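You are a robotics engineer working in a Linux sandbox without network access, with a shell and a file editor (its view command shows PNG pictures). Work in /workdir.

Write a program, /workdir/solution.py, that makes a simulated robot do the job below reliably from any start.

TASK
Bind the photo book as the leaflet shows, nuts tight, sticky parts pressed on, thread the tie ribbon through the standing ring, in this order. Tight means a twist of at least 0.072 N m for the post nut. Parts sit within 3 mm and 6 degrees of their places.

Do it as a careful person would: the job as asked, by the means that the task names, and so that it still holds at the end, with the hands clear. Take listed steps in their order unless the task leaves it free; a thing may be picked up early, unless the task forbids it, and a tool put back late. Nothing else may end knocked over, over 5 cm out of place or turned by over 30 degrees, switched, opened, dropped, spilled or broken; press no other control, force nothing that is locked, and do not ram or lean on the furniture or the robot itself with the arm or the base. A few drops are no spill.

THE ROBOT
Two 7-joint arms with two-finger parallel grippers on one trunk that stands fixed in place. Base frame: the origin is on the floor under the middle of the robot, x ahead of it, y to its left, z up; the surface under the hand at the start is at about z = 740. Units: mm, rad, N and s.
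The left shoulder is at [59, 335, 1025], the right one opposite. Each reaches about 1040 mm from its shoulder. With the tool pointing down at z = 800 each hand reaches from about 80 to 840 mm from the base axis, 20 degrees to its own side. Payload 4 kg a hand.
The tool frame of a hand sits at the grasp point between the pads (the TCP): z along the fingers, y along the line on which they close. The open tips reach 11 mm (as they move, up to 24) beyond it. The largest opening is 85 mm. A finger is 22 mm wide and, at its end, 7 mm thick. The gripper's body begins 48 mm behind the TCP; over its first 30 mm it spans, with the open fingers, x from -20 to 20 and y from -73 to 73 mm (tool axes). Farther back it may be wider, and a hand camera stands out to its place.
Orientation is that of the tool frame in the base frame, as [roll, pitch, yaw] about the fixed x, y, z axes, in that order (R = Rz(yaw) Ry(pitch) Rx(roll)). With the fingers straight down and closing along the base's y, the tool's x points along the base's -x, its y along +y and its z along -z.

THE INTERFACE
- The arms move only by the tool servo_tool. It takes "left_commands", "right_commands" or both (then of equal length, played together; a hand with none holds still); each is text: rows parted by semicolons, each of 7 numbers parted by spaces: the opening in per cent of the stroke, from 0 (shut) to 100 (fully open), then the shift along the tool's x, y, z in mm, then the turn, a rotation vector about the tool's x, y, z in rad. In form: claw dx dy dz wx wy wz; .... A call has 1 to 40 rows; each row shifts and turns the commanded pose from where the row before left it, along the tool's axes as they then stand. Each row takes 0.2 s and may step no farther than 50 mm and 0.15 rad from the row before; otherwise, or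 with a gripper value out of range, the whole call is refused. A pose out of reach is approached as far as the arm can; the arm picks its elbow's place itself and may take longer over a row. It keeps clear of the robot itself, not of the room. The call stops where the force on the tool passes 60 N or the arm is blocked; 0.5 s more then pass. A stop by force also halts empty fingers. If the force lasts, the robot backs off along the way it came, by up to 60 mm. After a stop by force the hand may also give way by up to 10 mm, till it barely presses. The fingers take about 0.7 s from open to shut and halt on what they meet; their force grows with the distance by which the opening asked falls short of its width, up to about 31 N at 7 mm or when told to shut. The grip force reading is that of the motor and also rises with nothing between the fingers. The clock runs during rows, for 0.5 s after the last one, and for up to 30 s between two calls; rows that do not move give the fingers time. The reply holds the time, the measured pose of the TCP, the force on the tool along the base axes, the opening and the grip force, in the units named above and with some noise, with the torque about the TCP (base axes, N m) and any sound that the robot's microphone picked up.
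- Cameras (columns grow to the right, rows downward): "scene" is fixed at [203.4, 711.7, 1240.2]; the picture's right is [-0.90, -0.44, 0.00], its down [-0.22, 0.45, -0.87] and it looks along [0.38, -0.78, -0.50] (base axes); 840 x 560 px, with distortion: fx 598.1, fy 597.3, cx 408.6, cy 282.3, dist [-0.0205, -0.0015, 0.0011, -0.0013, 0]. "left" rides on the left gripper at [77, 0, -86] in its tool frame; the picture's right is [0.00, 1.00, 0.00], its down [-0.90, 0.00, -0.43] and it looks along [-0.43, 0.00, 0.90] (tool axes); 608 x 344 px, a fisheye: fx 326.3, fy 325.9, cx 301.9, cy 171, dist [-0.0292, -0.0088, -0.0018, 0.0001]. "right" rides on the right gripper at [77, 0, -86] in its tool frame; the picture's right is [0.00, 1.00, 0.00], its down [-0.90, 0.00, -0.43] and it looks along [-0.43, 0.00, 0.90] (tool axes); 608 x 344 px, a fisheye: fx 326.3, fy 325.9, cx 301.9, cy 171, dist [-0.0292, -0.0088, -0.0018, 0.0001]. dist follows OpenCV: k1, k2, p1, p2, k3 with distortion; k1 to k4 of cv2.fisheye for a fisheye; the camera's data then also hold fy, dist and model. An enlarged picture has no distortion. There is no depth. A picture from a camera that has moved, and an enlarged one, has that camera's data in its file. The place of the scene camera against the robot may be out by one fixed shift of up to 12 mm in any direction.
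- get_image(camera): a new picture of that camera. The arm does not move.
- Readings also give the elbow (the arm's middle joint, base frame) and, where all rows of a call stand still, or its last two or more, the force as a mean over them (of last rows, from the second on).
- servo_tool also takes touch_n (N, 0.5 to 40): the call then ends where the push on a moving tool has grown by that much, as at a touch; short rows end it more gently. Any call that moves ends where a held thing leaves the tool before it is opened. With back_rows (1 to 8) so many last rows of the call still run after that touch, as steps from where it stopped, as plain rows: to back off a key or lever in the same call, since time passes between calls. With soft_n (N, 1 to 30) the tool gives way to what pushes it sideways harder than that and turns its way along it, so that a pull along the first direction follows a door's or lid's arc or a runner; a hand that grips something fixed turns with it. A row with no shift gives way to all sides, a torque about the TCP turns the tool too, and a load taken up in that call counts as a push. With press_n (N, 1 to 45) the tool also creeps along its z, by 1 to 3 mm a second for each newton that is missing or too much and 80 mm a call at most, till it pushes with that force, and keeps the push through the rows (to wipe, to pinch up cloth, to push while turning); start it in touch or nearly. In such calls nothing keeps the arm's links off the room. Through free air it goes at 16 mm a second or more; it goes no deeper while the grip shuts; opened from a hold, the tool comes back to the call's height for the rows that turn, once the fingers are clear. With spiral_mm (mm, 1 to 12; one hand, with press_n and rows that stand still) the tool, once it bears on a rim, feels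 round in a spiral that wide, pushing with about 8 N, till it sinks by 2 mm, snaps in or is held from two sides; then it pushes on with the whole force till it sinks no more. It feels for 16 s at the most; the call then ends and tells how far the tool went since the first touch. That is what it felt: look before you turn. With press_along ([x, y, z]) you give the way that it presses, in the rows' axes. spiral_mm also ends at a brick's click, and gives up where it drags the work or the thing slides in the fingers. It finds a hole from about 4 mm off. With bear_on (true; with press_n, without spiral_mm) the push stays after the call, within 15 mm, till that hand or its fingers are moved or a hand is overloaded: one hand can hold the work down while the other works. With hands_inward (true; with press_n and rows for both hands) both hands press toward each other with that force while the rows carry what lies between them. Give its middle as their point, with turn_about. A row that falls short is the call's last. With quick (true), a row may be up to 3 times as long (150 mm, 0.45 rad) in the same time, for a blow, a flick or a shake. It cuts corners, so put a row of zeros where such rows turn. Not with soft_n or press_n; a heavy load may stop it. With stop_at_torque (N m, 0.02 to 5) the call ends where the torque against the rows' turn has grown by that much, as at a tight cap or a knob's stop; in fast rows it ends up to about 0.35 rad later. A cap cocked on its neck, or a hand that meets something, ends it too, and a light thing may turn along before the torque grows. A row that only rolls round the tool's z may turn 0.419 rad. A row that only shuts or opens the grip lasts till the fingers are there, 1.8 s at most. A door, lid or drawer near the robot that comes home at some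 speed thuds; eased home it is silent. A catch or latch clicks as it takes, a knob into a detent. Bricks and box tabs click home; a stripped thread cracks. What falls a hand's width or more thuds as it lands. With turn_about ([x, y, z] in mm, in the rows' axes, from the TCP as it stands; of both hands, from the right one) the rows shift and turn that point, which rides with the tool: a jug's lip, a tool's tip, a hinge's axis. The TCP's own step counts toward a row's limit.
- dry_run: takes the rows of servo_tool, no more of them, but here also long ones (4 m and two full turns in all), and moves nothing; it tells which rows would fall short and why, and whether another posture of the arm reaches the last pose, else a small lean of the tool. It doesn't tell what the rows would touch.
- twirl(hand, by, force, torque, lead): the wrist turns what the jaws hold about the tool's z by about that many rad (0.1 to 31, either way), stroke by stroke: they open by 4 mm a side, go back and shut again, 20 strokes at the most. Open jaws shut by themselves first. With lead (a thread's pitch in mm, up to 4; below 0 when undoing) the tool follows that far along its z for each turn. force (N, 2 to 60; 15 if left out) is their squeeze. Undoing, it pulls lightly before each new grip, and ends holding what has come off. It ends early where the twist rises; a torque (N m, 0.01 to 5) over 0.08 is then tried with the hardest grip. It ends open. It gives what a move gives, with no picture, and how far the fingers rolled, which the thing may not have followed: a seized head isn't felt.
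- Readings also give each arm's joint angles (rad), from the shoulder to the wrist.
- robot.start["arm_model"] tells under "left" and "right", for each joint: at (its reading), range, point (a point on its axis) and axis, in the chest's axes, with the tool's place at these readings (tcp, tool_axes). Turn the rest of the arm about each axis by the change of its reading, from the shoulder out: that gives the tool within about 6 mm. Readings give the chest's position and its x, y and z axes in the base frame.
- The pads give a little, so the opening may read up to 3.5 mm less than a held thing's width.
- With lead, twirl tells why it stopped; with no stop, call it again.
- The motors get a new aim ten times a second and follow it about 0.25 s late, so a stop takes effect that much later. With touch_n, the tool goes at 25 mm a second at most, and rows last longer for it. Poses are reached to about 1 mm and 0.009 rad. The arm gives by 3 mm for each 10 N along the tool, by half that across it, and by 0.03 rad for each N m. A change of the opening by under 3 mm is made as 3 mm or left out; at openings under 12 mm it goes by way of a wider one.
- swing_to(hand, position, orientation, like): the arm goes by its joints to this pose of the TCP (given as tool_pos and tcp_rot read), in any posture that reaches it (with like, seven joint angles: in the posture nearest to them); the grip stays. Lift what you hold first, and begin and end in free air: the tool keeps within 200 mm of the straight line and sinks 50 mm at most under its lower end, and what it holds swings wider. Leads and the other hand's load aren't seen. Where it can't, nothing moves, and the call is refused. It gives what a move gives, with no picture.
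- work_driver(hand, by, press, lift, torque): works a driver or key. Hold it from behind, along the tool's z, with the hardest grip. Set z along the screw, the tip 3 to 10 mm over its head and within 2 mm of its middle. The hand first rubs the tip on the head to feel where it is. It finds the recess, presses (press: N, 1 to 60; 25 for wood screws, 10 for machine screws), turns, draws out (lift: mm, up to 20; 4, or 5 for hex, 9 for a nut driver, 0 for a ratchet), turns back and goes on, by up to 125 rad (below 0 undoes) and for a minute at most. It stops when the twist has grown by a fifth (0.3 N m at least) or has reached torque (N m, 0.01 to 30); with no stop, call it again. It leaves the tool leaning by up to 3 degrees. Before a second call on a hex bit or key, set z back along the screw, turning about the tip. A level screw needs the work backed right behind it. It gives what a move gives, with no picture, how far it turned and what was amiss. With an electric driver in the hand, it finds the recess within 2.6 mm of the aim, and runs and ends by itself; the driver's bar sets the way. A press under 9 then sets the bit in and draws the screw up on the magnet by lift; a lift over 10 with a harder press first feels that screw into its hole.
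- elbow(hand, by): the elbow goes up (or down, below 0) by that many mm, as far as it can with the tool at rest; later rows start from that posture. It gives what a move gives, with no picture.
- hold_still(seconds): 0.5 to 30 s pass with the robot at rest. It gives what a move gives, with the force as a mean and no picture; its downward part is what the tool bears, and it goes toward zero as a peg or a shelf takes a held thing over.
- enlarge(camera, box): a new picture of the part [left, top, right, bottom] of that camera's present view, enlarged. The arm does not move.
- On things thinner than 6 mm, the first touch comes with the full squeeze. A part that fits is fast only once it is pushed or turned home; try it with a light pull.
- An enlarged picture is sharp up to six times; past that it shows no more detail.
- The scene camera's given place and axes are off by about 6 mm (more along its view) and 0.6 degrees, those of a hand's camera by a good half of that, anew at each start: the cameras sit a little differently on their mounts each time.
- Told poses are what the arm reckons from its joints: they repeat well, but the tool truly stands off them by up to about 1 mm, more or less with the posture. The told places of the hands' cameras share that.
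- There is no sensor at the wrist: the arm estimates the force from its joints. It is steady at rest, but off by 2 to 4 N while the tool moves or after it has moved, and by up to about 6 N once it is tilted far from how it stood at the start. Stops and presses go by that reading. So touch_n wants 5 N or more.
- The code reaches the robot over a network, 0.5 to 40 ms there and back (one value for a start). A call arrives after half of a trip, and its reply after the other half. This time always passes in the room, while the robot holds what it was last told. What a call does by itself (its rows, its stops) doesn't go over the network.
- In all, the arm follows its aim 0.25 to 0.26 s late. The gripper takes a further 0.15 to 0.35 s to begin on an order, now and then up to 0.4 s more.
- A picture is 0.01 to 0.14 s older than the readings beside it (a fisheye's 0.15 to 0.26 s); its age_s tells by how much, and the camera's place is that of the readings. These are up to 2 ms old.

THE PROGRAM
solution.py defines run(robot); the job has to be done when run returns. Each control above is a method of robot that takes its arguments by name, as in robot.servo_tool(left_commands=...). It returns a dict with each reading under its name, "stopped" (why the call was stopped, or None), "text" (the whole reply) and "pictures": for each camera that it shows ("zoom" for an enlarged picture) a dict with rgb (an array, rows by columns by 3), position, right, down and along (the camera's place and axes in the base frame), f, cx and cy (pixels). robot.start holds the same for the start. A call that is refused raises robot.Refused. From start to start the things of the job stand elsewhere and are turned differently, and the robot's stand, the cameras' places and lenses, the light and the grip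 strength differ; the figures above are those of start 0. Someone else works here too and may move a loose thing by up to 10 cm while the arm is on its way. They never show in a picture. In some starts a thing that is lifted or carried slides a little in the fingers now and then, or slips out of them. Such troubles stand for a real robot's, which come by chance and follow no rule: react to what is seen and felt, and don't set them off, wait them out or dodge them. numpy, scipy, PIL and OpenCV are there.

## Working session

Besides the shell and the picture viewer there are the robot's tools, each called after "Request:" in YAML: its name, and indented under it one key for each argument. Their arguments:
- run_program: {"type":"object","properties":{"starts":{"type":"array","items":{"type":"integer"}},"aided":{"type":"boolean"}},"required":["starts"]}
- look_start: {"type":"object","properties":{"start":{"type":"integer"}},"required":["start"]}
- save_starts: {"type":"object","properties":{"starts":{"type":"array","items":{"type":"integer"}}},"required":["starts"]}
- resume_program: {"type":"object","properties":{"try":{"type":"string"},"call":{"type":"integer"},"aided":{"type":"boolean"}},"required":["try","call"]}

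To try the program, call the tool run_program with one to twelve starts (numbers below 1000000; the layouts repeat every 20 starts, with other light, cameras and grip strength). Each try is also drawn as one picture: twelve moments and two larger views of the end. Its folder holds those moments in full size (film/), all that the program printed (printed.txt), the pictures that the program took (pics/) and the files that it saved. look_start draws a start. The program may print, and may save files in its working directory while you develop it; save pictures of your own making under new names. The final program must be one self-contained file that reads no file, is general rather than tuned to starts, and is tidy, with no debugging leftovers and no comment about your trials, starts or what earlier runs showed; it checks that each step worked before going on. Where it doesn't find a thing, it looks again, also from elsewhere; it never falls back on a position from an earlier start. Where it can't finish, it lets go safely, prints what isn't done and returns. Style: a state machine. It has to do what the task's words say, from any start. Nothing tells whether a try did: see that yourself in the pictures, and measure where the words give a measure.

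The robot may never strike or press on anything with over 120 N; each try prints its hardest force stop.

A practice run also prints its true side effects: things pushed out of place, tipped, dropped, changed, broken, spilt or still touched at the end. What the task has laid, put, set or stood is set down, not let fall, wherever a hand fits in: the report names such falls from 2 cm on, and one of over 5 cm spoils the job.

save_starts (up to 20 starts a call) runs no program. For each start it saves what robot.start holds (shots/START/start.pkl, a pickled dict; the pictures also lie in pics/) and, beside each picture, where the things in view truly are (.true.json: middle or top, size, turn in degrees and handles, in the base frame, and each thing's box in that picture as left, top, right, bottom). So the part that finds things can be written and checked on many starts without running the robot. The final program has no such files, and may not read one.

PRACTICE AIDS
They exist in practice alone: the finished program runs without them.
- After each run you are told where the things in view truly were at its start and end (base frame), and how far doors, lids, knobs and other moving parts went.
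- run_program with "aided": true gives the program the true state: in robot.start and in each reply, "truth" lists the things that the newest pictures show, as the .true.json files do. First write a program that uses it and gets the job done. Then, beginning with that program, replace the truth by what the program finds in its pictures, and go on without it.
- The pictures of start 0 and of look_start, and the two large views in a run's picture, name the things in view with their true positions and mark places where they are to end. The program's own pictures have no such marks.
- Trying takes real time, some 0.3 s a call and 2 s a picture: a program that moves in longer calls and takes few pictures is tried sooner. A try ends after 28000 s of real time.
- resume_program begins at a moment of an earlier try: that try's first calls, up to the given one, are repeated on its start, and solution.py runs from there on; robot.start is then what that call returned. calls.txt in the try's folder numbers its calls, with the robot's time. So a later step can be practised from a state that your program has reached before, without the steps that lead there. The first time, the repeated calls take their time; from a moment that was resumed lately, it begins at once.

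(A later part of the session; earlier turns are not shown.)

View /workdir/tmp/sc0.png

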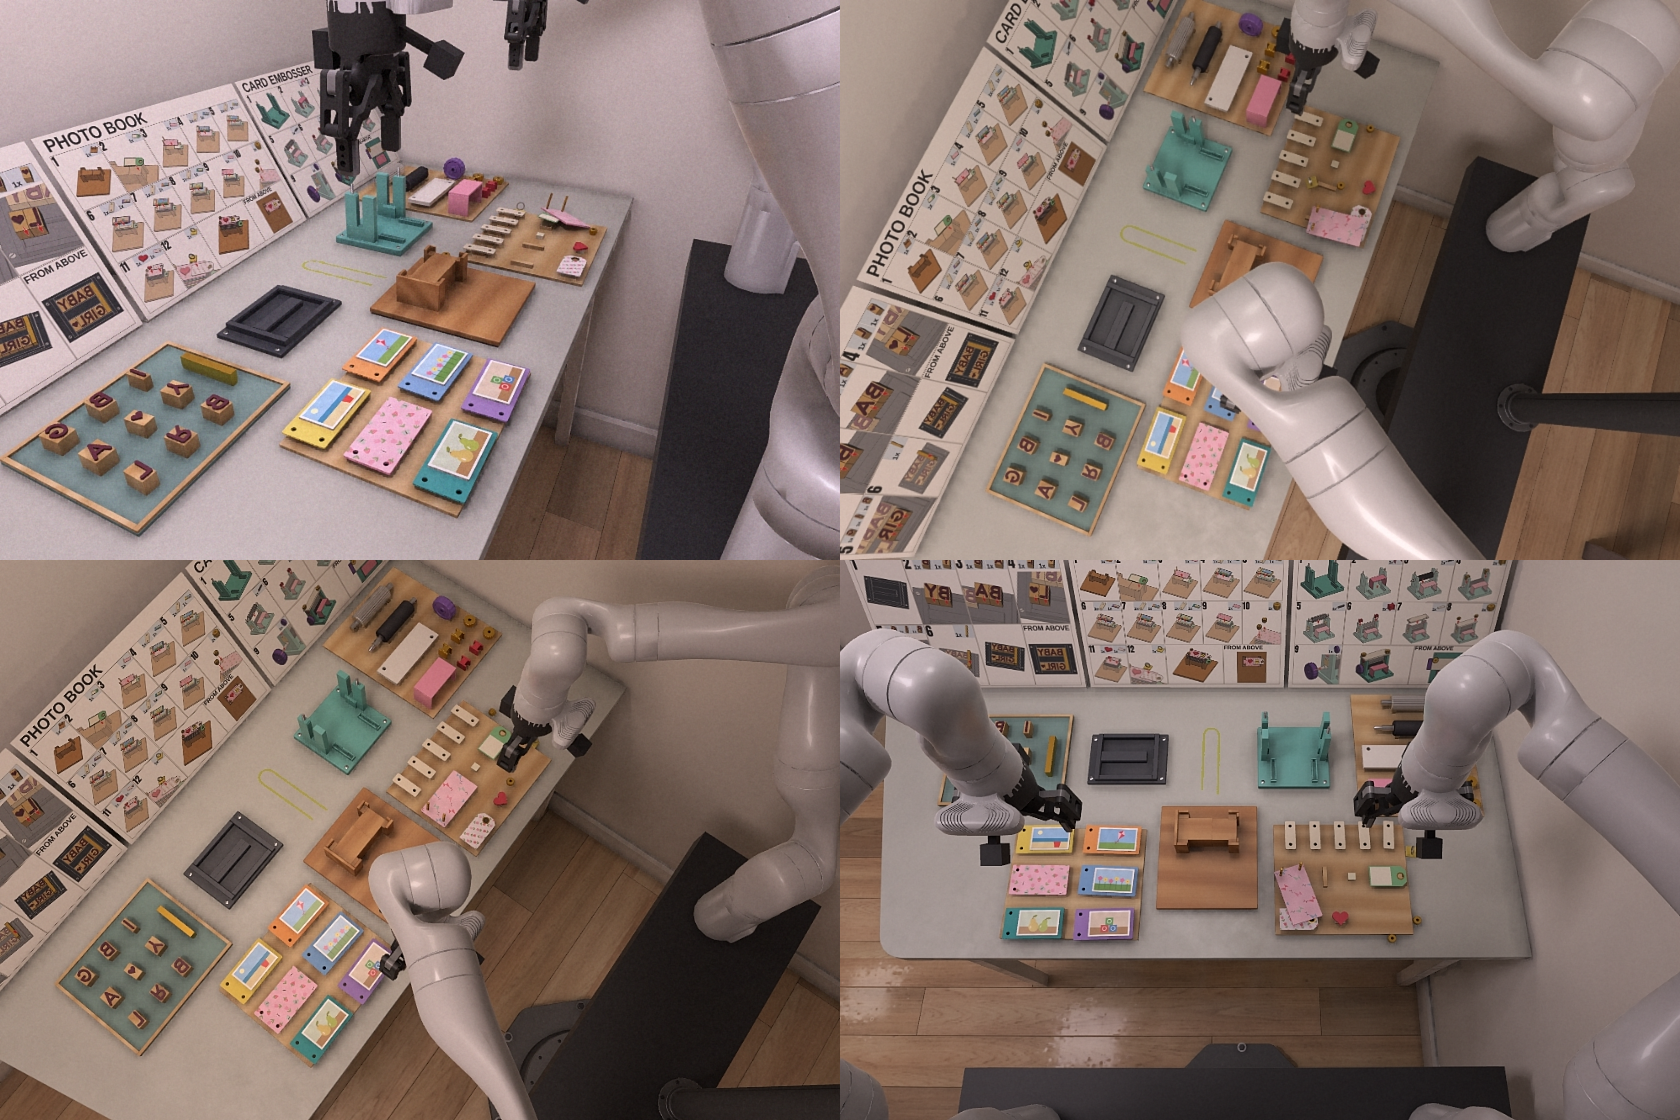

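View /workdir/tmp/sc1.png

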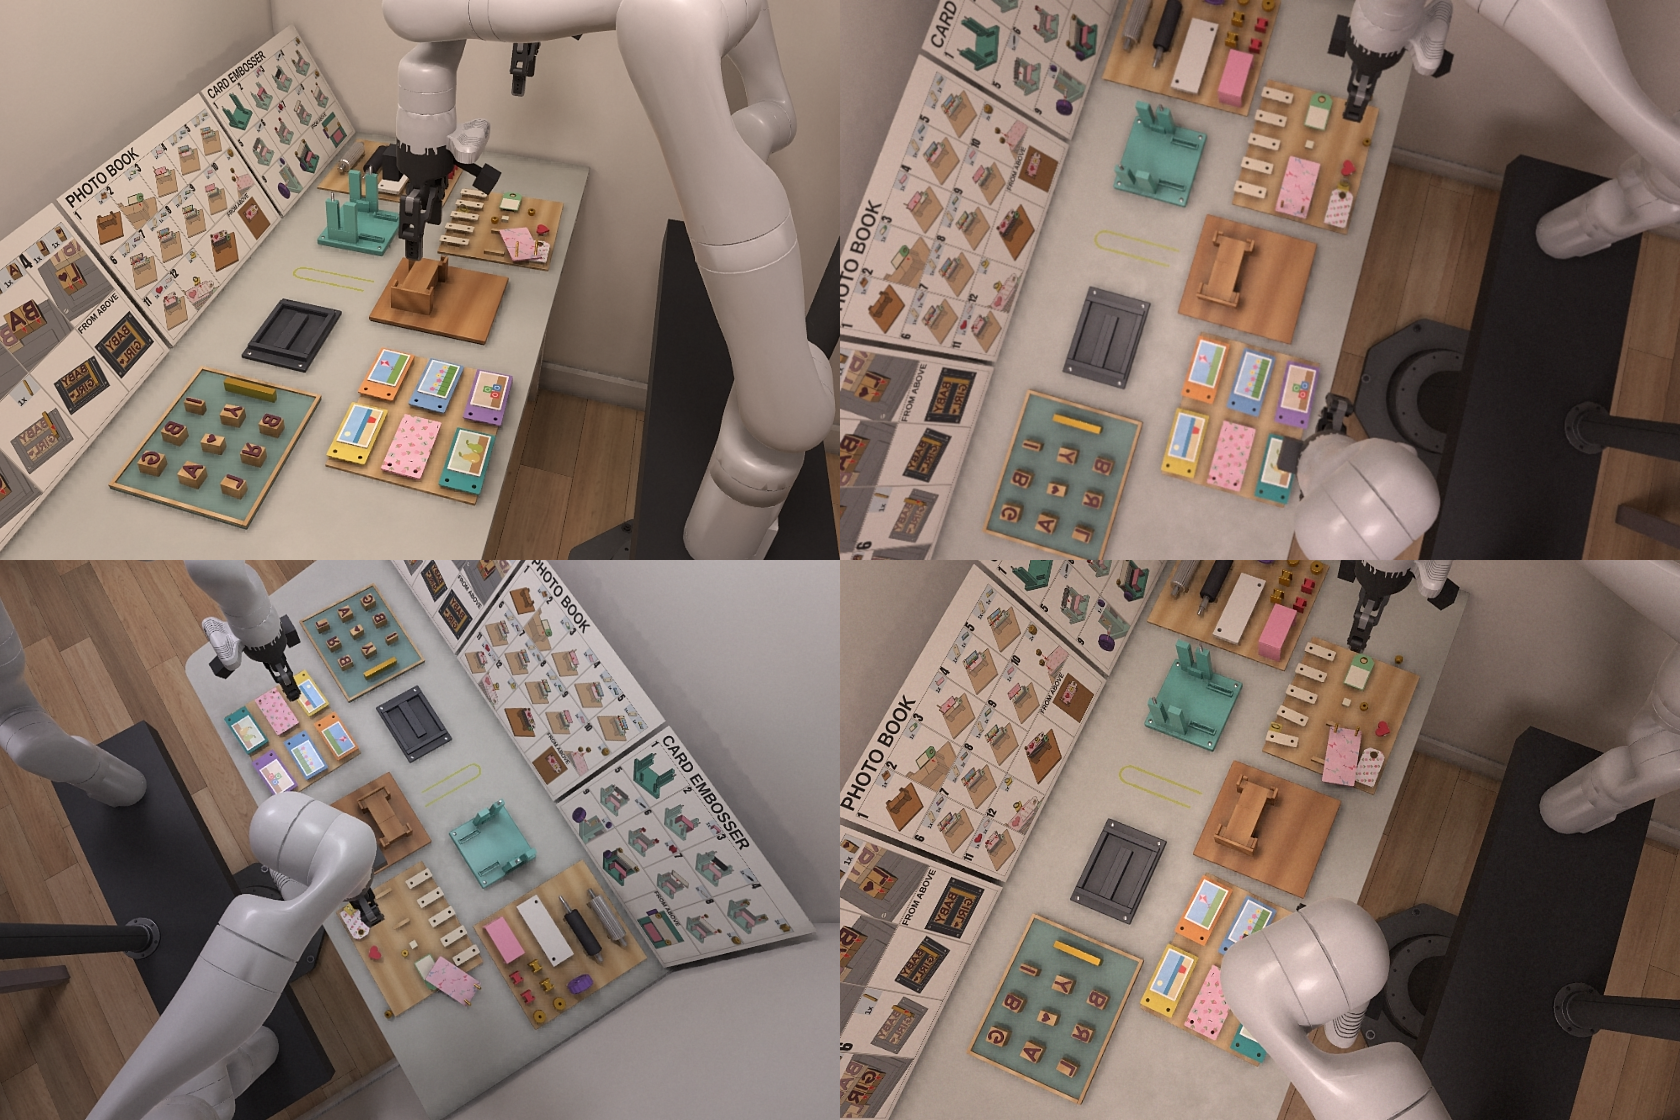

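```bash
cd /workdir; python3 -c "
import json
for i in range(20):
    seen={}
    for c in ['scene','left','right']:
        d=json.load(open(f'/workdir/shots/{i}/pics/000_{c}.true.json'))
        for t in d['things']:
            seen[(t['name'],tuple(t['centre']))]=t
    print('START',i)
    for k,t in sorted(seen.items()):
        if 'photo' in t['name'] or t['name']=='front cover': continue
        if t['name']=='spacer strip' and t['tilt']==0 and abs(t['yaw']+90)<6: continue
        print('   ',t['name'],[int(v) for v in t['centre']],t['yaw'],t['tilt'],[int(v) for v in t['foot_top_z']])
" 
```

```text
START 0
    back cover [407, -430, 771] 132.0 16 [740, 801]
    green cover tag [432, -393, 763] -88.0 164 [751, 775]
    heart sticker [350, -297, 756] -89.0 0 [754, 758]
    standing ring [507, -439, 754] 33.0 18 [740, 768]
    white cover tag [348, -220, 755] -89.0 0 [754, 756]
START 1
    back cover [389, -205, 774] -174.0 1 [754, 794]
    green cover tag [436, -399, 755] -89.0 180 [754, 755]
    heart sticker [352, -306, 756] -89.0 0 [754, 758]
    standing ring [468, -274, 759] 125.0 22 [746, 773]
    white cover tag [349, -229, 755] -89.0 0 [754, 756]
START 2
    back cover [599, -217, 773] -91.0 0 [754, 792]
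    green cover tag [596, -372, 755] -91.0 180 [754, 755]
    heart sticker [516, -276, 756] -91.0 0 [754, 758]
    standing ring [537, -423, 753] -179.0 18 [740, 766]
    white cover tag [517, -199, 755] -91.0 0 [754, 756]
START 3
    back cover [467, -115, 774] -162.0 1 [754, 794]
    green cover tag [502, -287, 755] -90.0 180 [754, 755]
    heart sticker [420, -192, 756] -90.0 0 [754, 758]
    standing ring [556, -341, 750] -7.0 0 [740, 760]
    white cover tag [419, -115, 755] -90.0 0 [754, 756]
START 4
    back cover [442, -248, 774] -63.0 1 [754, 794]
    green cover tag [492, -407, 755] -88.0 180 [754, 755]
    heart sticker [407, -315, 756] -88.0 0 [754, 758]
    standing ring [582, -343, 756] 171.0 0 [746, 766]
    white cover tag [403, -238, 755] -88.0 0 [754, 756]
START 5
    back cover [552, -282, 773] -90.0 0 [754, 792]
    green cover tag [552, -437, 755] -90.0 180 [754, 755]
    heart sticker [470, -342, 756] -90.0 0 [754, 758]
    standing ring [471, -311, 760] 2.0 34 [746, 775]
    white cover tag [469, -265, 755] -90.0 0 [754, 756]
START 6
    back cover [485, -424, 770] 116.0 12 [740, 800]
    green cover tag [450, -381, 758] -90.0 174 [753, 762]
    heart sticker [367, -286, 756] -90.0 0 [754, 758]
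    standing ring [371, -179, 766] 105.0 0 [756, 776]
    white cover tag [366, -209, 755] -90.0 0 [754, 756]
START 7
    back cover [469, -268, 774] 102.0 2 [753, 794]
    green cover tag [497, -441, 755] -91.0 180 [754, 755]
    heart sticker [416, -345, 756] -91.0 0 [754, 758]
    spacer strip [582, -259, 755] -83.0 0 [754, 757]
    standing ring [602, -277, 756] -175.0 0 [746, 766]
    white cover tag [416, -268, 755] -91.0 0 [754, 756]
START 8
    back cover [510, -116, 775] 82.0 0 [756, 794]
    green cover tag [602, -287, 755] -90.0 180 [754, 755]
    heart sticker [520, -192, 756] -90.0 0 [754, 758]
    post nut [521, -337, 748] 61.0 26 [739, 757]
    standing ring [546, -204, 756] -109.0 0 [746, 766]
START 9
    back cover [499, -426, 770] 97.0 12 [740, 800]
    green cover tag [484, -377, 760] -89.0 169 [752, 768]
    heart sticker [399, -283, 756] -89.0 0 [754, 758]
    standing ring [508, -189, 760] 172.0 28 [746, 774]
    white cover tag [396, -206, 755] -89.0 0 [754, 756]
START 10
    back cover [447, -251, 770] -114.0 10 [746, 793]
    green cover tag [501, -287, 755] -86.0 179 [754, 756]
    heart sticker [412, -199, 756] -86.0 0 [754, 758]
    standing ring [545, -265, 756] -66.0 0 [746, 766]
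    white cover tag [405, -122, 755] -86.0 0 [754, 756]
START 11
    back cover [515, -275, 774] -101.0 2 [754, 794]
    green cover tag [552, -437, 755] -90.0 180 [754, 755]
    heart sticker [470, -342, 756] -90.0 0 [754, 758]
    standing ring [638, -440, 767] -16.0 0 [757, 777]
    white cover tag [469, -265, 755] -90.0 0 [754, 756]
START 12
    back cover [391, -221, 773] -87.0 0 [754, 792]
    green cover tag [398, -376, 755] -87.0 180 [754, 755]
    heart sticker [312, -285, 756] -87.0 0 [754, 758]
    standing ring [350, -398, 756] -14.0 0 [746, 766]
    white cover tag [308, -208, 755] -87.0 0 [754, 756]
START 13
    back cover [394, -121, 774] 132.0 9 [746, 802]
    green cover tag [452, -287, 755] -90.0 180 [754, 755]
    heart sticker [370, -192, 756] -90.0 0 [754, 758]
    standing ring [405, -306, 756] 36.0 0 [746, 766]
    white cover tag [369, -115, 755] -90.0 0 [754, 756]
START 14
    back cover [306, -280, 775] -62.0 0 [756, 794]
    green cover tag [398, -454, 755] -90.0 180 [754, 755]
    heart sticker [316, -359, 756] -90.0 0 [754, 758]
    standing ring [391, -271, 761] -160.0 26 [746, 776]
    white cover tag [315, -282, 755] -90.0 0 [754, 756]
START 15
    back cover [523, -363, 772] -134.0 8 [745, 799]
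    green cover tag [552, -337, 756] -90.0 172 [753, 760]
    heart sticker [470, -242, 756] -90.0 0 [754, 758]
    standing ring [642, -205, 767] -144.0 0 [757, 777]
    white cover tag [469, -165, 755] -90.0 0 [754, 756]
START 16
    back cover [479, -151, 773] -87.0 0 [754, 792]
    green cover tag [486, -306, 755] -87.0 180 [754, 755]
    heart sticker [400, -215, 756] -87.0 0 [754, 758]
    standing ring [382, -129, 766] 53.0 0 [756, 776]
    white cover tag [395, -138, 755] -87.0 0 [754, 756]
START 17
    back cover [589, -171, 773] -93.0 0 [754, 792]
    green cover tag [580, -326, 755] -93.0 180 [754, 755]
    heart sticker [503, -227, 756] -93.0 0 [754, 758]
    standing ring [661, -389, 750] 171.0 0 [740, 760]
    white cover tag [507, -150, 755] -93.0 0 [754, 756]
START 18
    back cover [508, -254, 774] 6.0 1 [754, 795]
    green cover tag [552, -437, 755] -90.0 180 [754, 755]
    heart sticker [470, -342, 756] -90.0 0 [754, 758]
    standing ring [678, -346, 755] 2.0 53 [740, 770]
    white cover tag [469, -265, 755] -90.0 0 [754, 756]
START 19
    back cover [423, -228, 774] 69.0 2 [754, 794]
    green cover tag [452, -387, 755] -90.0 180 [754, 755]
    heart sticker [370, -292, 756] -90.0 0 [754, 758]
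    standing ring [336, -274, 755] -56.0 19 [740, 769]
    white cover tag [369, -215, 755] -90.0 0 [754, 756]
```

```bash
cd /workdir; cat > solution.py <<'EOF'
def run(robot):
    for box in ([225,0,335,73],[325,0,435,73],[225,55,335,128],[325,55,435,128]):
        r=robot.enlarge(camera="scene", box=box)
        print(r["text"][:300], {k:v for k,v in r["pictures"]["zoom"].items() if k!="rgb"}, r["pictures"]["zoom"]["rgb"].shape)
    for box in ([300,230,430,360],[420,245,600,390],[330,155,420,245]):
        r=robot.enlarge(camera="scene", box=box)
    print(robot.start.get("truth"))
    print([m for m in dir(robot) if not m.startswith("_")])
EOF
```

```text
(no output)
```

Request:
run_program:
  starts: [3]
  aided: true

```text
start 3: the program ran to its end; ended at 0 s after 7 calls; force stops 0; side effects: none; picture: runs/002_start3/film.png
truly, at the start (base frame, mm): green cover tag middle [502.0, -287.0, 755.0], turned -90.0 degrees; back cover middle [467.0, -115.0, 774.0], turned -162.0 degrees; blue photo page middle [493.0, 242.0, 756.0], turned -93.0 degrees; spacer strip middle [585.0, -104.0, 755.0], turned -90.0 degrees; yellow photo page middle [578.0, 371.0, 756.0], turned -90.0 degrees; spacer strip middle [585.0, -152.0, 755.0], turned -90.0 degrees; purple photo page middle [410.0, 243.0, 756.0], turned -89.0 degrees; spacer strip middle [585.0, -200.0, 755.0], turned -90.0 degrees; orange photo page middle [576.0, 241.0, 756.0], turned -92.0 degrees; spacer strip middle [585.0, -248.0, 755.0], turned -90.0 degrees; teal photo page middle [412.0, 373.0, 756.0], turned -90.0 degrees; spacer strip middle [586.0, -295.0, 755.0], turned -94.0 degrees; front cover middle [495.0, 372.0, 755.0], turned -91.0 degrees; white cover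 tag middle [419.0, -115.0, 755.0], turned -90.0 degrees; heart sticker middle [420.0, -192.0, 756.0], turned -90.0 degrees; standing ring middle [556.0, -341.0, 750.0], turned -7.0 degrees
truly, at the end (base frame, mm): green cover tag middle [502.0, -287.0, 755.0], turned -90.0 degrees; back cover middle [467.0, -115.0, 774.0], turned -162.0 degrees; blue photo page middle [493.0, 242.0, 756.0], turned -93.0 degrees; spacer strip middle [585.0, -104.0, 755.0], turned -90.0 degrees; yellow photo page middle [578.0, 371.0, 756.0], turned -90.0 degrees; spacer strip middle [585.0, -152.0, 755.0], turned -90.0 degrees; purple photo page middle [410.0, 243.0, 756.0], turned -89.0 degrees; spacer strip middle [585.0, -200.0, 755.0], turned -90.0 degrees; orange photo page middle [576.0, 241.0, 756.0], turned -92.0 degrees; spacer strip middle [585.0, -248.0, 755.0], turned -90.0 degrees; teal photo page middle [412.0, 373.0, 756.0], turned -90.0 degrees; spacer strip middle [586.0, -295.0, 755.0], turned -94.0 degrees; front cover middle [495.0, 372.0, 755.0], turned -91.0 degrees; white cover tag middle [419.0, -115.0, 755.0], turned -90.0 degrees; heart sticker middle [420.0, -192.0, 756.0], turned -90.0 degrees; standing ring middle [556.0, -341.0, 750.0], turned -7.0 degrees
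   ]), 'down': array([-0.9345,  0.0011, -0.3559]), 'along': array([ 3.559e-01, -4.000e-04, -9.345e-01]), 'f': 4411.7, 'cx': 637.1, 'cy': 1740.3, 'age_s': 0.089} (564, 840, 3)
[{'name': 'green cover tag', 'centre': [502.0, -287.0, 755.0], 'size': [70.0, 40.0, 2.0], 'yaw': -90.0, 'tilt': 180, 'foot_top_z': [754.0, 755.0]}, {'name': 'back cover', 'centre': [467.0, -115.0, 774.0], 'size': [108.0, 58.0, 38.0], 'yaw': -162.0, 'tilt': 1, 'foot_top_z': [754.0, 794.0]}, {'name': 'blue photo page', 'centre': [493.0, 242.0, 756.0], 'size': [108.0, 58.0, 5.0], 'yaw': -93.0, 'tilt': 0, 'foot_top_z': [754.0, 759.0]}, {'name': 'spacer strip', 'centre': [585.0, -104.0, 755.0], 'size': [20.0, 58.0, 3.0], 'yaw': -90.0, 'tilt': 0, 'foot_top_z': [754.0, 757.0]}, {'name': 'yellow photo page', 'centre': [578.0, 371.0, 756.0], 'size': [108.0, 58.0, 5.0], 'yaw': -90.0, 'tilt': 0, 'foot_top_z': [754.0, 759.0]}, {'name': 'spacer strip', 'centre': [585.0, -152.0, 755.0], 'size': [20.0, 58.0, 3.0], 'yaw': -90.0, 'tilt': 0, 'foot_top_z': [754.0, 757.0]}, {'name': 'purple photo page', 'centre': [410.0, 243.0, 756.0], 'size': [108.0, 58.0, 5.0], 'yaw': -89.0, 'tilt': 0, 'foot_top_z': [754.0, 759.0]}, {'name': 'spacer strip', 'centre': [585.0, -200.0, 755.0], 'size': [20.0, 58.0, 3.0], 'yaw': -90.0, 'tilt': 0, 'foot_top_z': [754.0, 757.0]}, {'name': 'orange photo page', 'centre': [576.0, 241.0, 756.0], 'size': [108.0, 58.0, 5.0], 'yaw': -92.0, 'tilt': 0, 'foot_top_z': [754.0, 759.0]}, {'name': 'spacer strip', 'centre': [585.0, -248.0, 755.0], 'size': [20.0, 58.0, 3.0], 'yaw': -90.0, 'tilt': 0, 'foot_top_z': [754.0, 757.0]}, {'name': 'teal photo page', 'centre': [412.0, 373.0, 756.0], 'size': [108.0, 58.0, 5.0], 'yaw': -90.0, 'tilt': 0, 'foot_top_z': [754.0, 759.0]}, {'name': 'spacer strip', 'centre': [586.0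, -295.0, 755.0], 'size': [20.0, 58.0, 3.0], 'yaw': -94.0, 'tilt': 0, 'foot_top_z': [754.0, 757.0]}, {'name': 'front cover', 'centre': [495.0, 372.0, 755.0], 'size': [108.0, 58.0, 3.0], 'yaw': -91.0, 'tilt': 0, 'foot_top_z': [754.0, 757.0]}, {'name': 'white cover tag', 'centre': [419.0, -115.0, 755.0], 'size': [70.0, 40.0, 2.0], 'yaw': -90.0, 'tilt': 0, 'foot_top_z': [754.0, 756.0]}, {'name': 'heart sticker', 'centre': [420.0, -192.0, 756.0], 'size': [30.0, 26.0, 4.0], 'yaw': -90.0, 'tilt': 0, 'foot_top_z': [754.0, 758.0]}, {'name': 'standing ring', 'centre': [556.0, -341.0, 750.0], 'size': [22.0, 22.0, 20.0], 'yaw': -7.0, 'tilt': 0, 'foot_top_z': [740.0, 760.0]}]
['Refused', 'start']
```

```bash
cd /workdir; ls -R runs/002_start3; cat runs/002_start3/calls.txt;  python3 -c "
from PIL import Image
import glob
f=sorted(glob.glob('runs/002_start3/pics/*zoom*.png'))
print(f)
W=Image.new('RGB',(1680,1130))
for j in range(4):
    W.paste(Image.open(f[j]),((j%2)*840,(j//2)*565))
W.save('tmp/a.png')
"
```

```text
runs/002_start3:
calls.txt
film
film.png
pics
printed.txt
solution.py

runs/002_start3/film:
00_0s.png
01_0s.png
02_0s.png
03_0s.png
04_0s.png
05_0s.png
06_0s.png
07_0s.png
08_0s.png
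09_0s.png
10_0s.png
11_0s.png

runs/002_start3/pics:
000_left.json
000_left.png
000_right.json
000_right.png
000_scene.json
000_scene.png
001_zoom.json
001_zoom.png
002_zoom.json
002_zoom.png
003_zoom.json
003_zoom.png
004_zoom.json
004_zoom.png
005_zoom.json
005_zoom.png
006_zoom.json
006_zoom.png
007_zoom.json
007_zoom.png
1 0.1 s enlarge
2 0.1 s enlarge
3 0.2 s enlarge
4 0.3 s enlarge
5 0.3 s enlarge
6 0.4 s enlarge
7 0.5 s enlarge
['runs/002_start3/pics/001_zoom.png', 'runs/002_start3/pics/002_zoom.png', 'runs/002_start3/pics/003_zoom.png', 'runs/002_start3/pics/004_zoom.png', 'runs/002_start3/pics/005_zoom.png', 'runs/002_start3/pics/006_zoom.png', 'runs/002_start3/pics/007_zoom.png']
```

View /workdir/tmp/a.png

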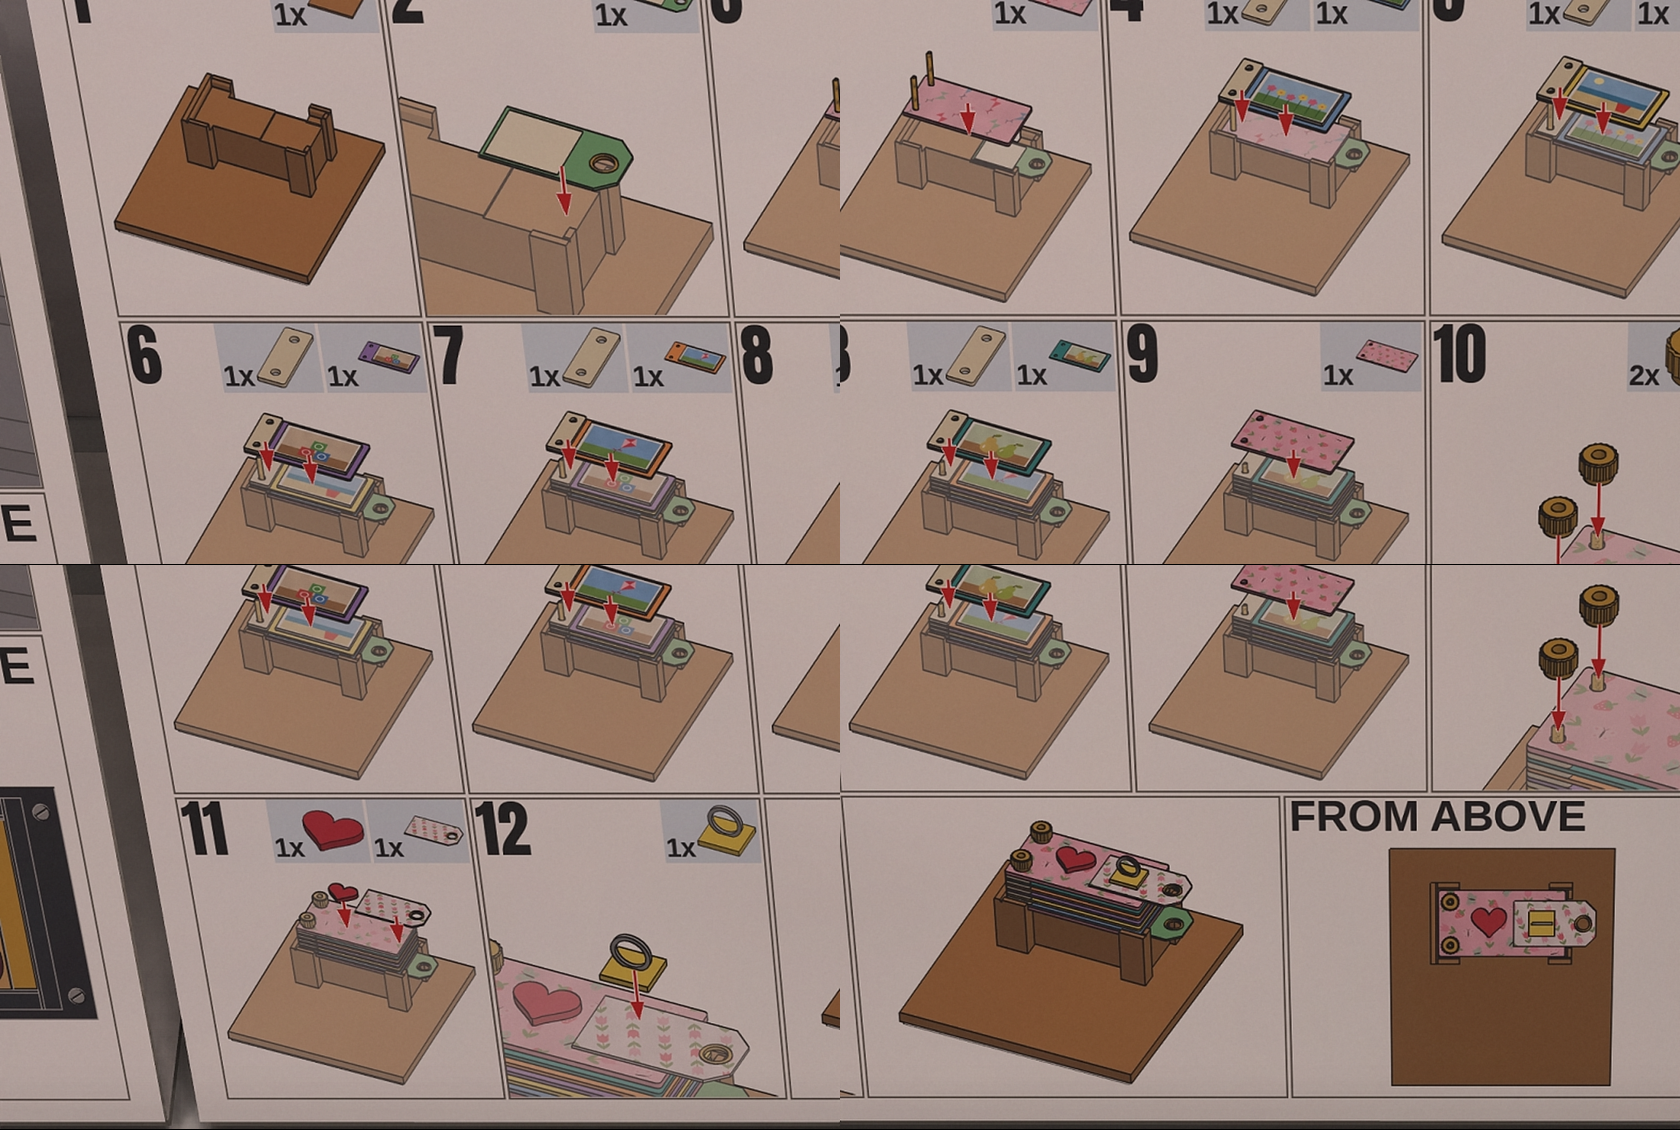

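```bash
cd /workdir; python3 -c "
from PIL import Image
import glob
f=sorted(glob.glob('runs/002_start3/pics/*zoom*.png'))
W=Image.new('RGB',(1680,1130))
for j in range(3):
    im=Image.open(f[4+j]);print(im.size)
    W.paste(im,((j%2)*840,(j//2)*565))
W.save('tmp/a.png')
"
```

```text
(840, 564)
(840, 564)
(840, 564)
```

View /workdir/tmp/a.png

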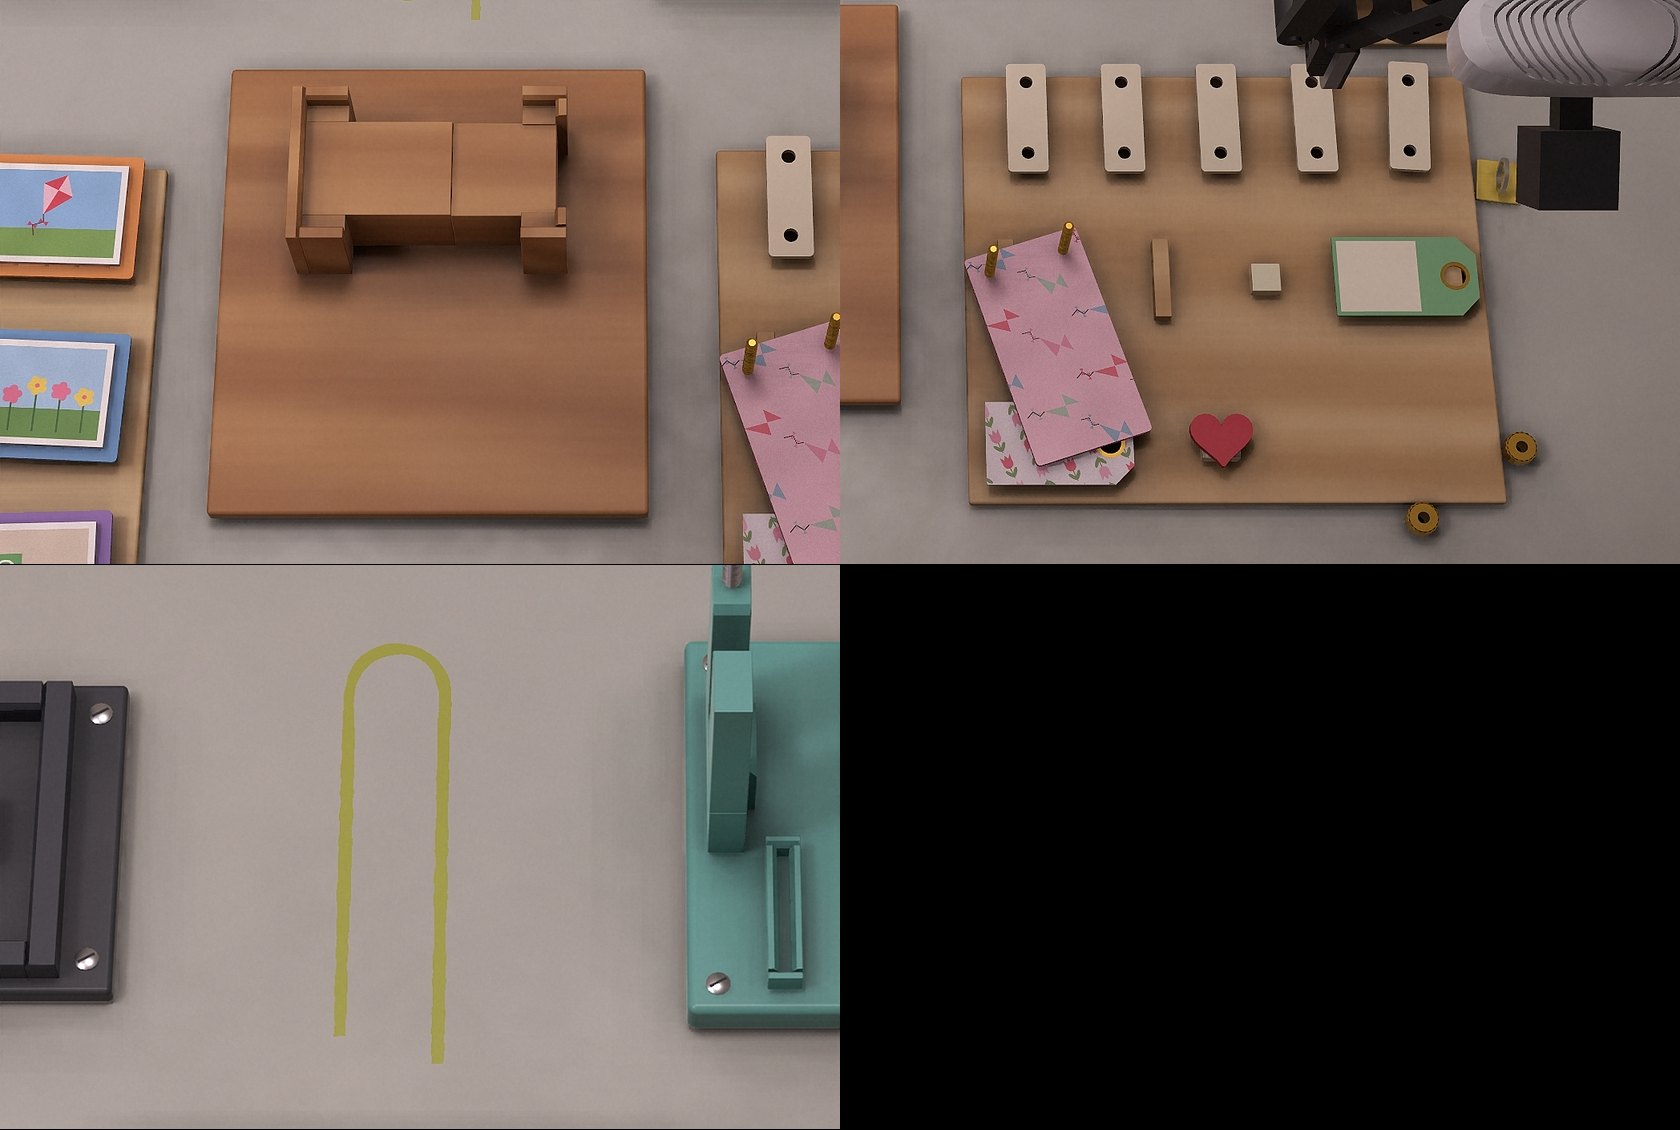

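View /workdir/runs/002_start3/film.png

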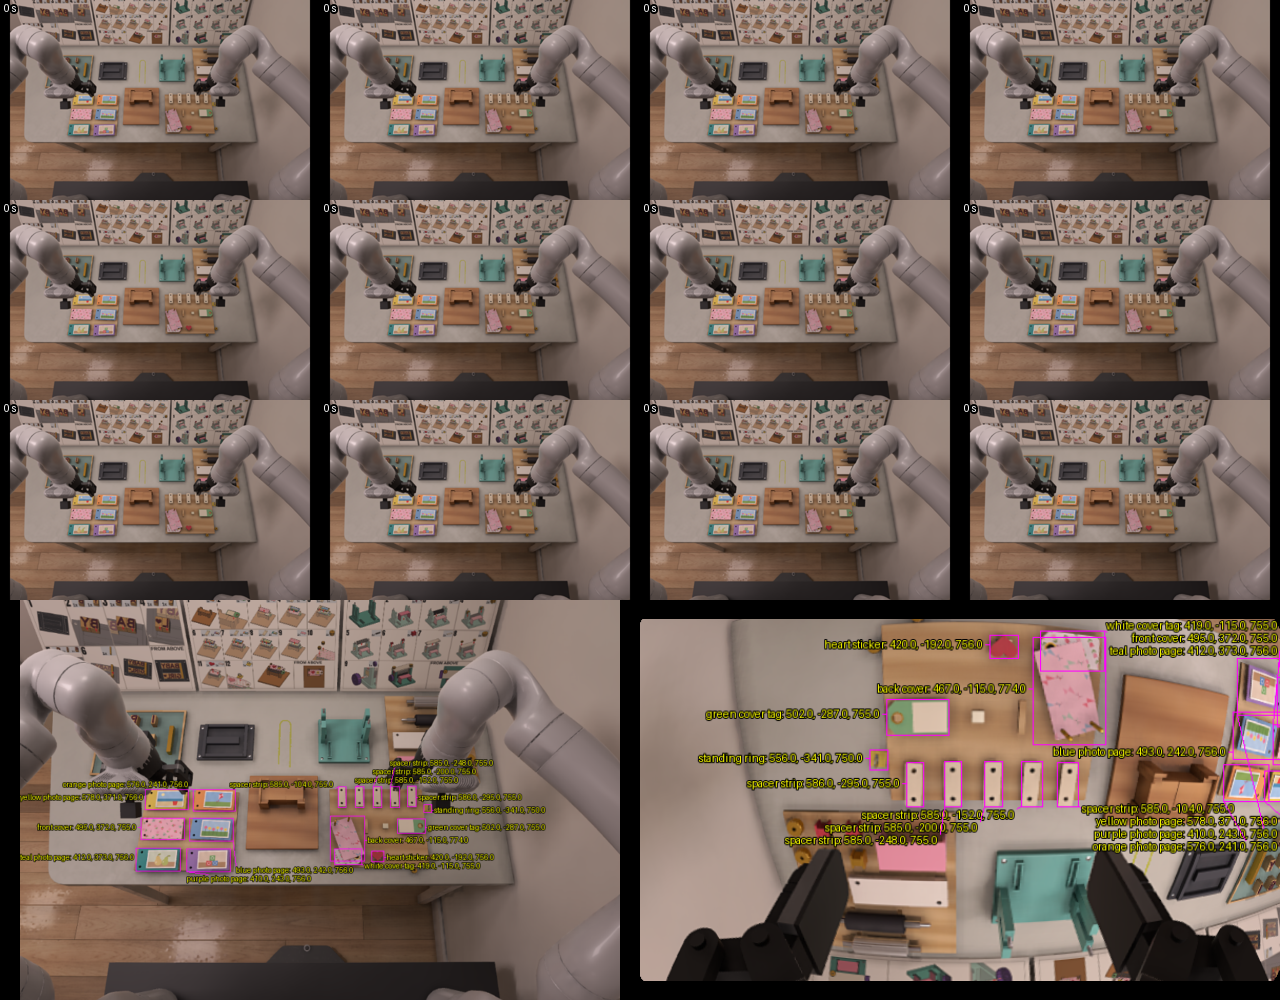

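```bash
cd /workdir; mkdir -p dev; cat > dev/xlib.py <<'EOF'
import math, time, pickle
import numpy as np
import cv2
from scipy.spatial.transform import Rotation as Rot

DOWN = np.array([[-1.0, 0, 0], [0, 1, 0], [0, 0, -1]])
def rz(a): return Rot.from_rotvec([0, 0, a]).as_matrix()
def down(yaw=0.0, lean=0.0):
    return rz(yaw) @ DOWN @ Rot.from_rotvec([0, lean, 0]).as_matrix()

class X:
    def __init__(s, robot):
        s.r = robot; s.last = robot.start; s.grip = {"left": 100.0, "right": 100.0}; s.log = []
    def pose(s, h):
        return np.array(s.last[h + "_tool_pos"], float), Rot.from_euler("xyz", s.last[h + "_tcp_rot"]).as_matrix()
    def call(s, name, **k):
        t = time.time()
        r = getattr(s.r, name)(**k)
        if "left_tool_pos" in r: s.last = r
        s.dt = time.time() - t
        return r
    def rows(s, h, p, R, step=40.0, turn=0.14):
        p0, R0 = s.pose(h)
        if R is None: R = R0
        w = Rot.from_matrix(R0.T @ R).as_rotvec(); d = np.array(p, float) - p0
        n = max(1, int(math.ceil(max(np.linalg.norm(d) / step, np.linalg.norm(w) / turn))))
        out = []; Rc = R0
        for i in range(n):
            out.append([s.grip[h], *(Rc.T @ d / n), *(w / n)])
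            Rc = Rc @ Rot.from_rotvec(w / n).as_matrix()
        return out
    def send(s, h, rows, **k):
        for i in range(0, len(rows), 40):
            r = s.call("servo_tool", **{h + "_commands": ";".join(" ".join("%.4f" % v for v in q) for q in rows[i:i + 40])}, **k)
            if r["stopped"]: break
        return r
    def move(s, h, p, R=None, step=40.0, v=True, **k):
        r = s.send(h, s.rows(h, p, R, step), **k)
        if v: print("move", h, np.round(p, 1), "->", s.pose(h)[0], "F", r[h + "_force"], "w", r[h + "_gripper_width"], r["stopped"], "t", r["time_s"], "dt %.1f" % s.dt)
        return r
    def jaw(s, h, mm, n=1):
        s.grip[h] = float(np.clip(mm / 85 * 100, 0, 100))
        r = s.send(h, [[s.grip[h], 0, 0, 0, 0, 0, 0]] * n)
        print("jaw", h, mm, "->", r[h + "_gripper_width"], r[h + "_gripper_force"], "F", r[h + "_force"], r["stopped"])
        return r
    def pic(s, cam, box=None, tag=""):
        r = s.call("get_image", camera=cam) if box is None else s.call("enlarge", camera=cam, box=[int(b) for b in box])
        p = dict(r["pictures"][cam if box is None else "zoom"])
        p["tag"] = tag; p["cam"] = cam; p["box"] = box
        if cam != "scene": p["pose"] = s.pose(cam); p["width"] = s.last[cam + "_gripper_width"]
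        p["truth"] = r.get("truth")
        s.log.append(p)
        return p
    def save(s): pickle.dump(s.log, open("log.pkl", "wb"))
    def aim(s, h, target, dist, yaw=0.0, elev=math.pi / 2):
        """put the hand camera at dist from target, looking down by elev along the heading yaw"""
        R = down(yaw, math.atan2(0.43, 0.9) - (math.pi / 2 - elev))
        along = R @ np.array([-0.43, 0, 0.9]); along /= np.linalg.norm(along)
        return s.move(h, np.array(target) - dist * along - R @ np.array([77, 0, -86.0]), R)
EOF
cat > dev/e1.py <<'EOF'
def run(robot):
    x = X(robot)
    r = x.move("left", [500, 250, 1000], down(0))
    print(r["text"]); print(r.keys(), r["pictures"].keys())
    p = x.pic("left"); print(x.dt)
    p = x.pic("left", [202, 114, 402, 228]); print(x.dt, {k: v for k, v in p.items() if k not in ("rgb", "truth")}, p["rgb"].shape)
    p = x.pic("left", [0, 0, 608, 344]); print(x.dt, {k: v for k, v in p.items() if k not in ("rgb", "truth")}, p["rgb"].shape)
    p = x.pic("left", [400, 20, 500, 120]); print(x.dt, {k: v for k, v in p.items() if k not in ("rgb", "truth")}, p["rgb"].shape)
    x.move("left", [500, 350, 1000], down(0))
    J = [590, 60, 785]
    for yaw, el in ((0, 90), (0, 45), (1.57, 90), (1.57, 45), (0.8, 45)):
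        x.aim("right", J, 260, yaw, math.radians(el))
        x.pic("right"); x.pic("right", [182, 103, 422, 239])
    x.save()
EOF
cat > mk.sh <<'EOF'
#!/bin/bash
cd /workdir; cat "$@" > solution.py
EOF
chmod +x mk.sh; ./mk.sh dev/xlib.py dev/e1.py
```

```text
(no output)
```

Request:
run_program:
  starts: [3]

```text
start 3: the program ran to its end; ended at 14 s after 21 calls; force stops 0; side effects: none; picture: runs/003_start3/film.png
truly, at the start (base frame, mm): green cover tag middle [502.0, -287.0, 755.0], turned -90.0 degrees; back cover middle [467.0, -115.0, 774.0], turned -162.0 degrees; blue photo page middle [493.0, 242.0, 756.0], turned -93.0 degrees; spacer strip middle [585.0, -104.0, 755.0], turned -90.0 degrees; yellow photo page middle [578.0, 371.0, 756.0], turned -90.0 degrees; spacer strip middle [585.0, -152.0, 755.0], turned -90.0 degrees; purple photo page middle [410.0, 243.0, 756.0], turned -89.0 degrees; spacer strip middle [585.0, -200.0, 755.0], turned -90.0 degrees; orange photo page middle [576.0, 241.0, 756.0], turned -92.0 degrees; spacer strip middle [585.0, -248.0, 755.0], turned -90.0 degrees; teal photo page middle [412.0, 373.0, 756.0], turned -90.0 degrees; spacer strip middle [586.0, -295.0, 755.0], turned -94.0 degrees; front cover middle [495.0, 372.0, 755.0], turned -91.0 degrees; white cover tag middle [419.0, -115.0, 755.0], turned -90.0 degrees; heart sticker middle [420.0, -192.0, 756.0], turned -90.0 degrees; standing ring middle [556.0, -341.0, 750.0], turned -7.0 degrees
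truly, at the end (base frame, mm): green cover tag middle [502.0, -287.0, 755.0], turned -90.0 degrees; back cover middle [467.0, -115.0, 774.0], turned -162.0 degrees; blue photo page middle [493.0, 242.0, 756.0], turned -93.0 degrees; spacer strip middle [585.0, -104.0, 755.0], turned -90.0 degrees; yellow photo page middle [578.0, 371.0, 756.0], turned -90.0 degrees; spacer strip middle [585.0, -152.0, 755.0], turned -90.0 degrees; purple photo page middle [410.0, 243.0, 756.0], turned -89.0 degrees; spacer strip middle [585.0, -200.0, 755.0], turned -90.0 degrees; orange photo page middle [576.0, 241.0, 756.0], turned -92.0 degrees; spacer strip middle [585.0, -248.0, 755.0], turned -90.0 degrees; teal photo page middle [412.0, 373.0, 756.0], turned -90.0 degrees; spacer strip middle [586.0, -295.0, 755.0], turned -94.0 degrees; front cover middle [495.0, 372.0, 755.0], turned -91.0 degrees; white cover tag middle [419.0, -115.0, 755.0], turned -90.0 degrees; heart sticker middle [420.0, -192.0, 756.0], turned -90.0 degrees; standing ring middle [556.0, -341.0, 750.0], turned -7.0 degrees
_gripper_force', 'left_joint angles', 'left_elbow', 'right_tool_pos', 'right_tcp_rot', 'right_force', 'right_torque', 'right_gripper_width', 'right_gripper_force', 'right_joint angles', 'right_elbow', "left joints allow a turn about the tool's z of", 'chest position', 'chest axes', 'pictures']) dict_keys([])
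0.919384241104126
0.9274966716766357 {'position': array([ 423.2,  249.2, 1085.7]), 'right': array([-0.0033,  1.    ,  0.0017]), 'down': array([0.9034, 0.0023, 0.4287]), 'along': array([ 0.4287,  0.003 , -0.9034]), 'f': 946.4, 'cx': 303.4, 'cy': 303.8, 'age_s': 0.164, 'tag': '', 'cam': 'left', 'box': [202, 114, 402, 228], 'pose': (array([500.4, 249.9, 999.5]), array([[-0.99999823, -0.00159106, -0.00100253],
       [-0.00159265,  0.99999747,  0.00159106],
       [ 0.001     ,  0.00159265, -0.99999823]])), 'width': 85.1} (608, 608, 3)
0.7925827503204346 {'position': array([ 423.2,  249.2, 1085.7]), 'right': array([-0.0034,  1.    ,  0.0016]), 'down': array([0.9033, 0.0024, 0.4289]), 'along': array([ 0.4289,  0.003 , -0.9033]), 'f': 141.7, 'cx': 303.8, 'cy': 303.8, 'age_s': 0.157, 'tag': '', 'cam': 'left', 'box': [0, 0, 608, 344], 'pose': (array([500.4, 249.9, 999.5]), array([[-0.99999823, -0.00159106, -0.00100253],
       [-0.00159265,  0.99999747,  0.00159106],
       [ 0.001     ,  0.00159265, -0.99999823]])), 'width': 85.1} (608, 608, 3)
0.718275785446167 {'position': array([ 423.2,  249.3, 1085.7]), 'right': array([-0.0035,  1.    ,  0.0016]), 'down': array([0.9032, 0.0025, 0.4291]), 'along': array([ 0.4291,  0.0029, -0.9032]), 'f': 1285.0, 'cx': -403.8, 'cy': 794.7, 'age_s': 0.16, 'tag': '', 'cam': 'left', 'box': [400, 20, 500, 120], 'pose': (array([500.4, 249.9, 999.5]), array([[-0.99999823, -0.00159106, -0.00100253],
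       [-0.00159265,  0.99999747,  0.00159106],
       [ 0.001     ,  0.00159265, -0.99999823]])), 'width': 85.1} (608, 608, 3)
move left [ 500  350 1000] -> [ 500.   349.8 1000.6] F [2.2, 0.4, 0.0] w 85.1 None t 2.7 dt 0.6
move right [622.4  60.  934.2] -> [583.1 -26.6 970.5] F [-2.6, 0.5, 0.8] w 85.1 None t 5.6 dt 1.5
move right [507.4  60.  913.4] -> [508.4  59.4 912.5] F [0.3, -1.0, -1.4] w 85.1 None t 7.6 dt 1.0
move right [590.   92.4 934.2] -> [557.9  79.5 926.6] F [-1.9, -1.6, 0.3] w 85.1 None t 10.6 dt 1.6
move right [589.9 -22.6 913.4] -> [568.3  44.7 922. ] F [-1.2, -0.1, 0.3] w 85.1 None t 12.2 dt 0.8
move right [5.325e+02 8.000e-01 9.134e+02] -> [5.321e+02 6.000e-01 9.135e+02] F [-1.3, -1.8, 0.2] w 85.1 None t 13.8 dt 1.0
```

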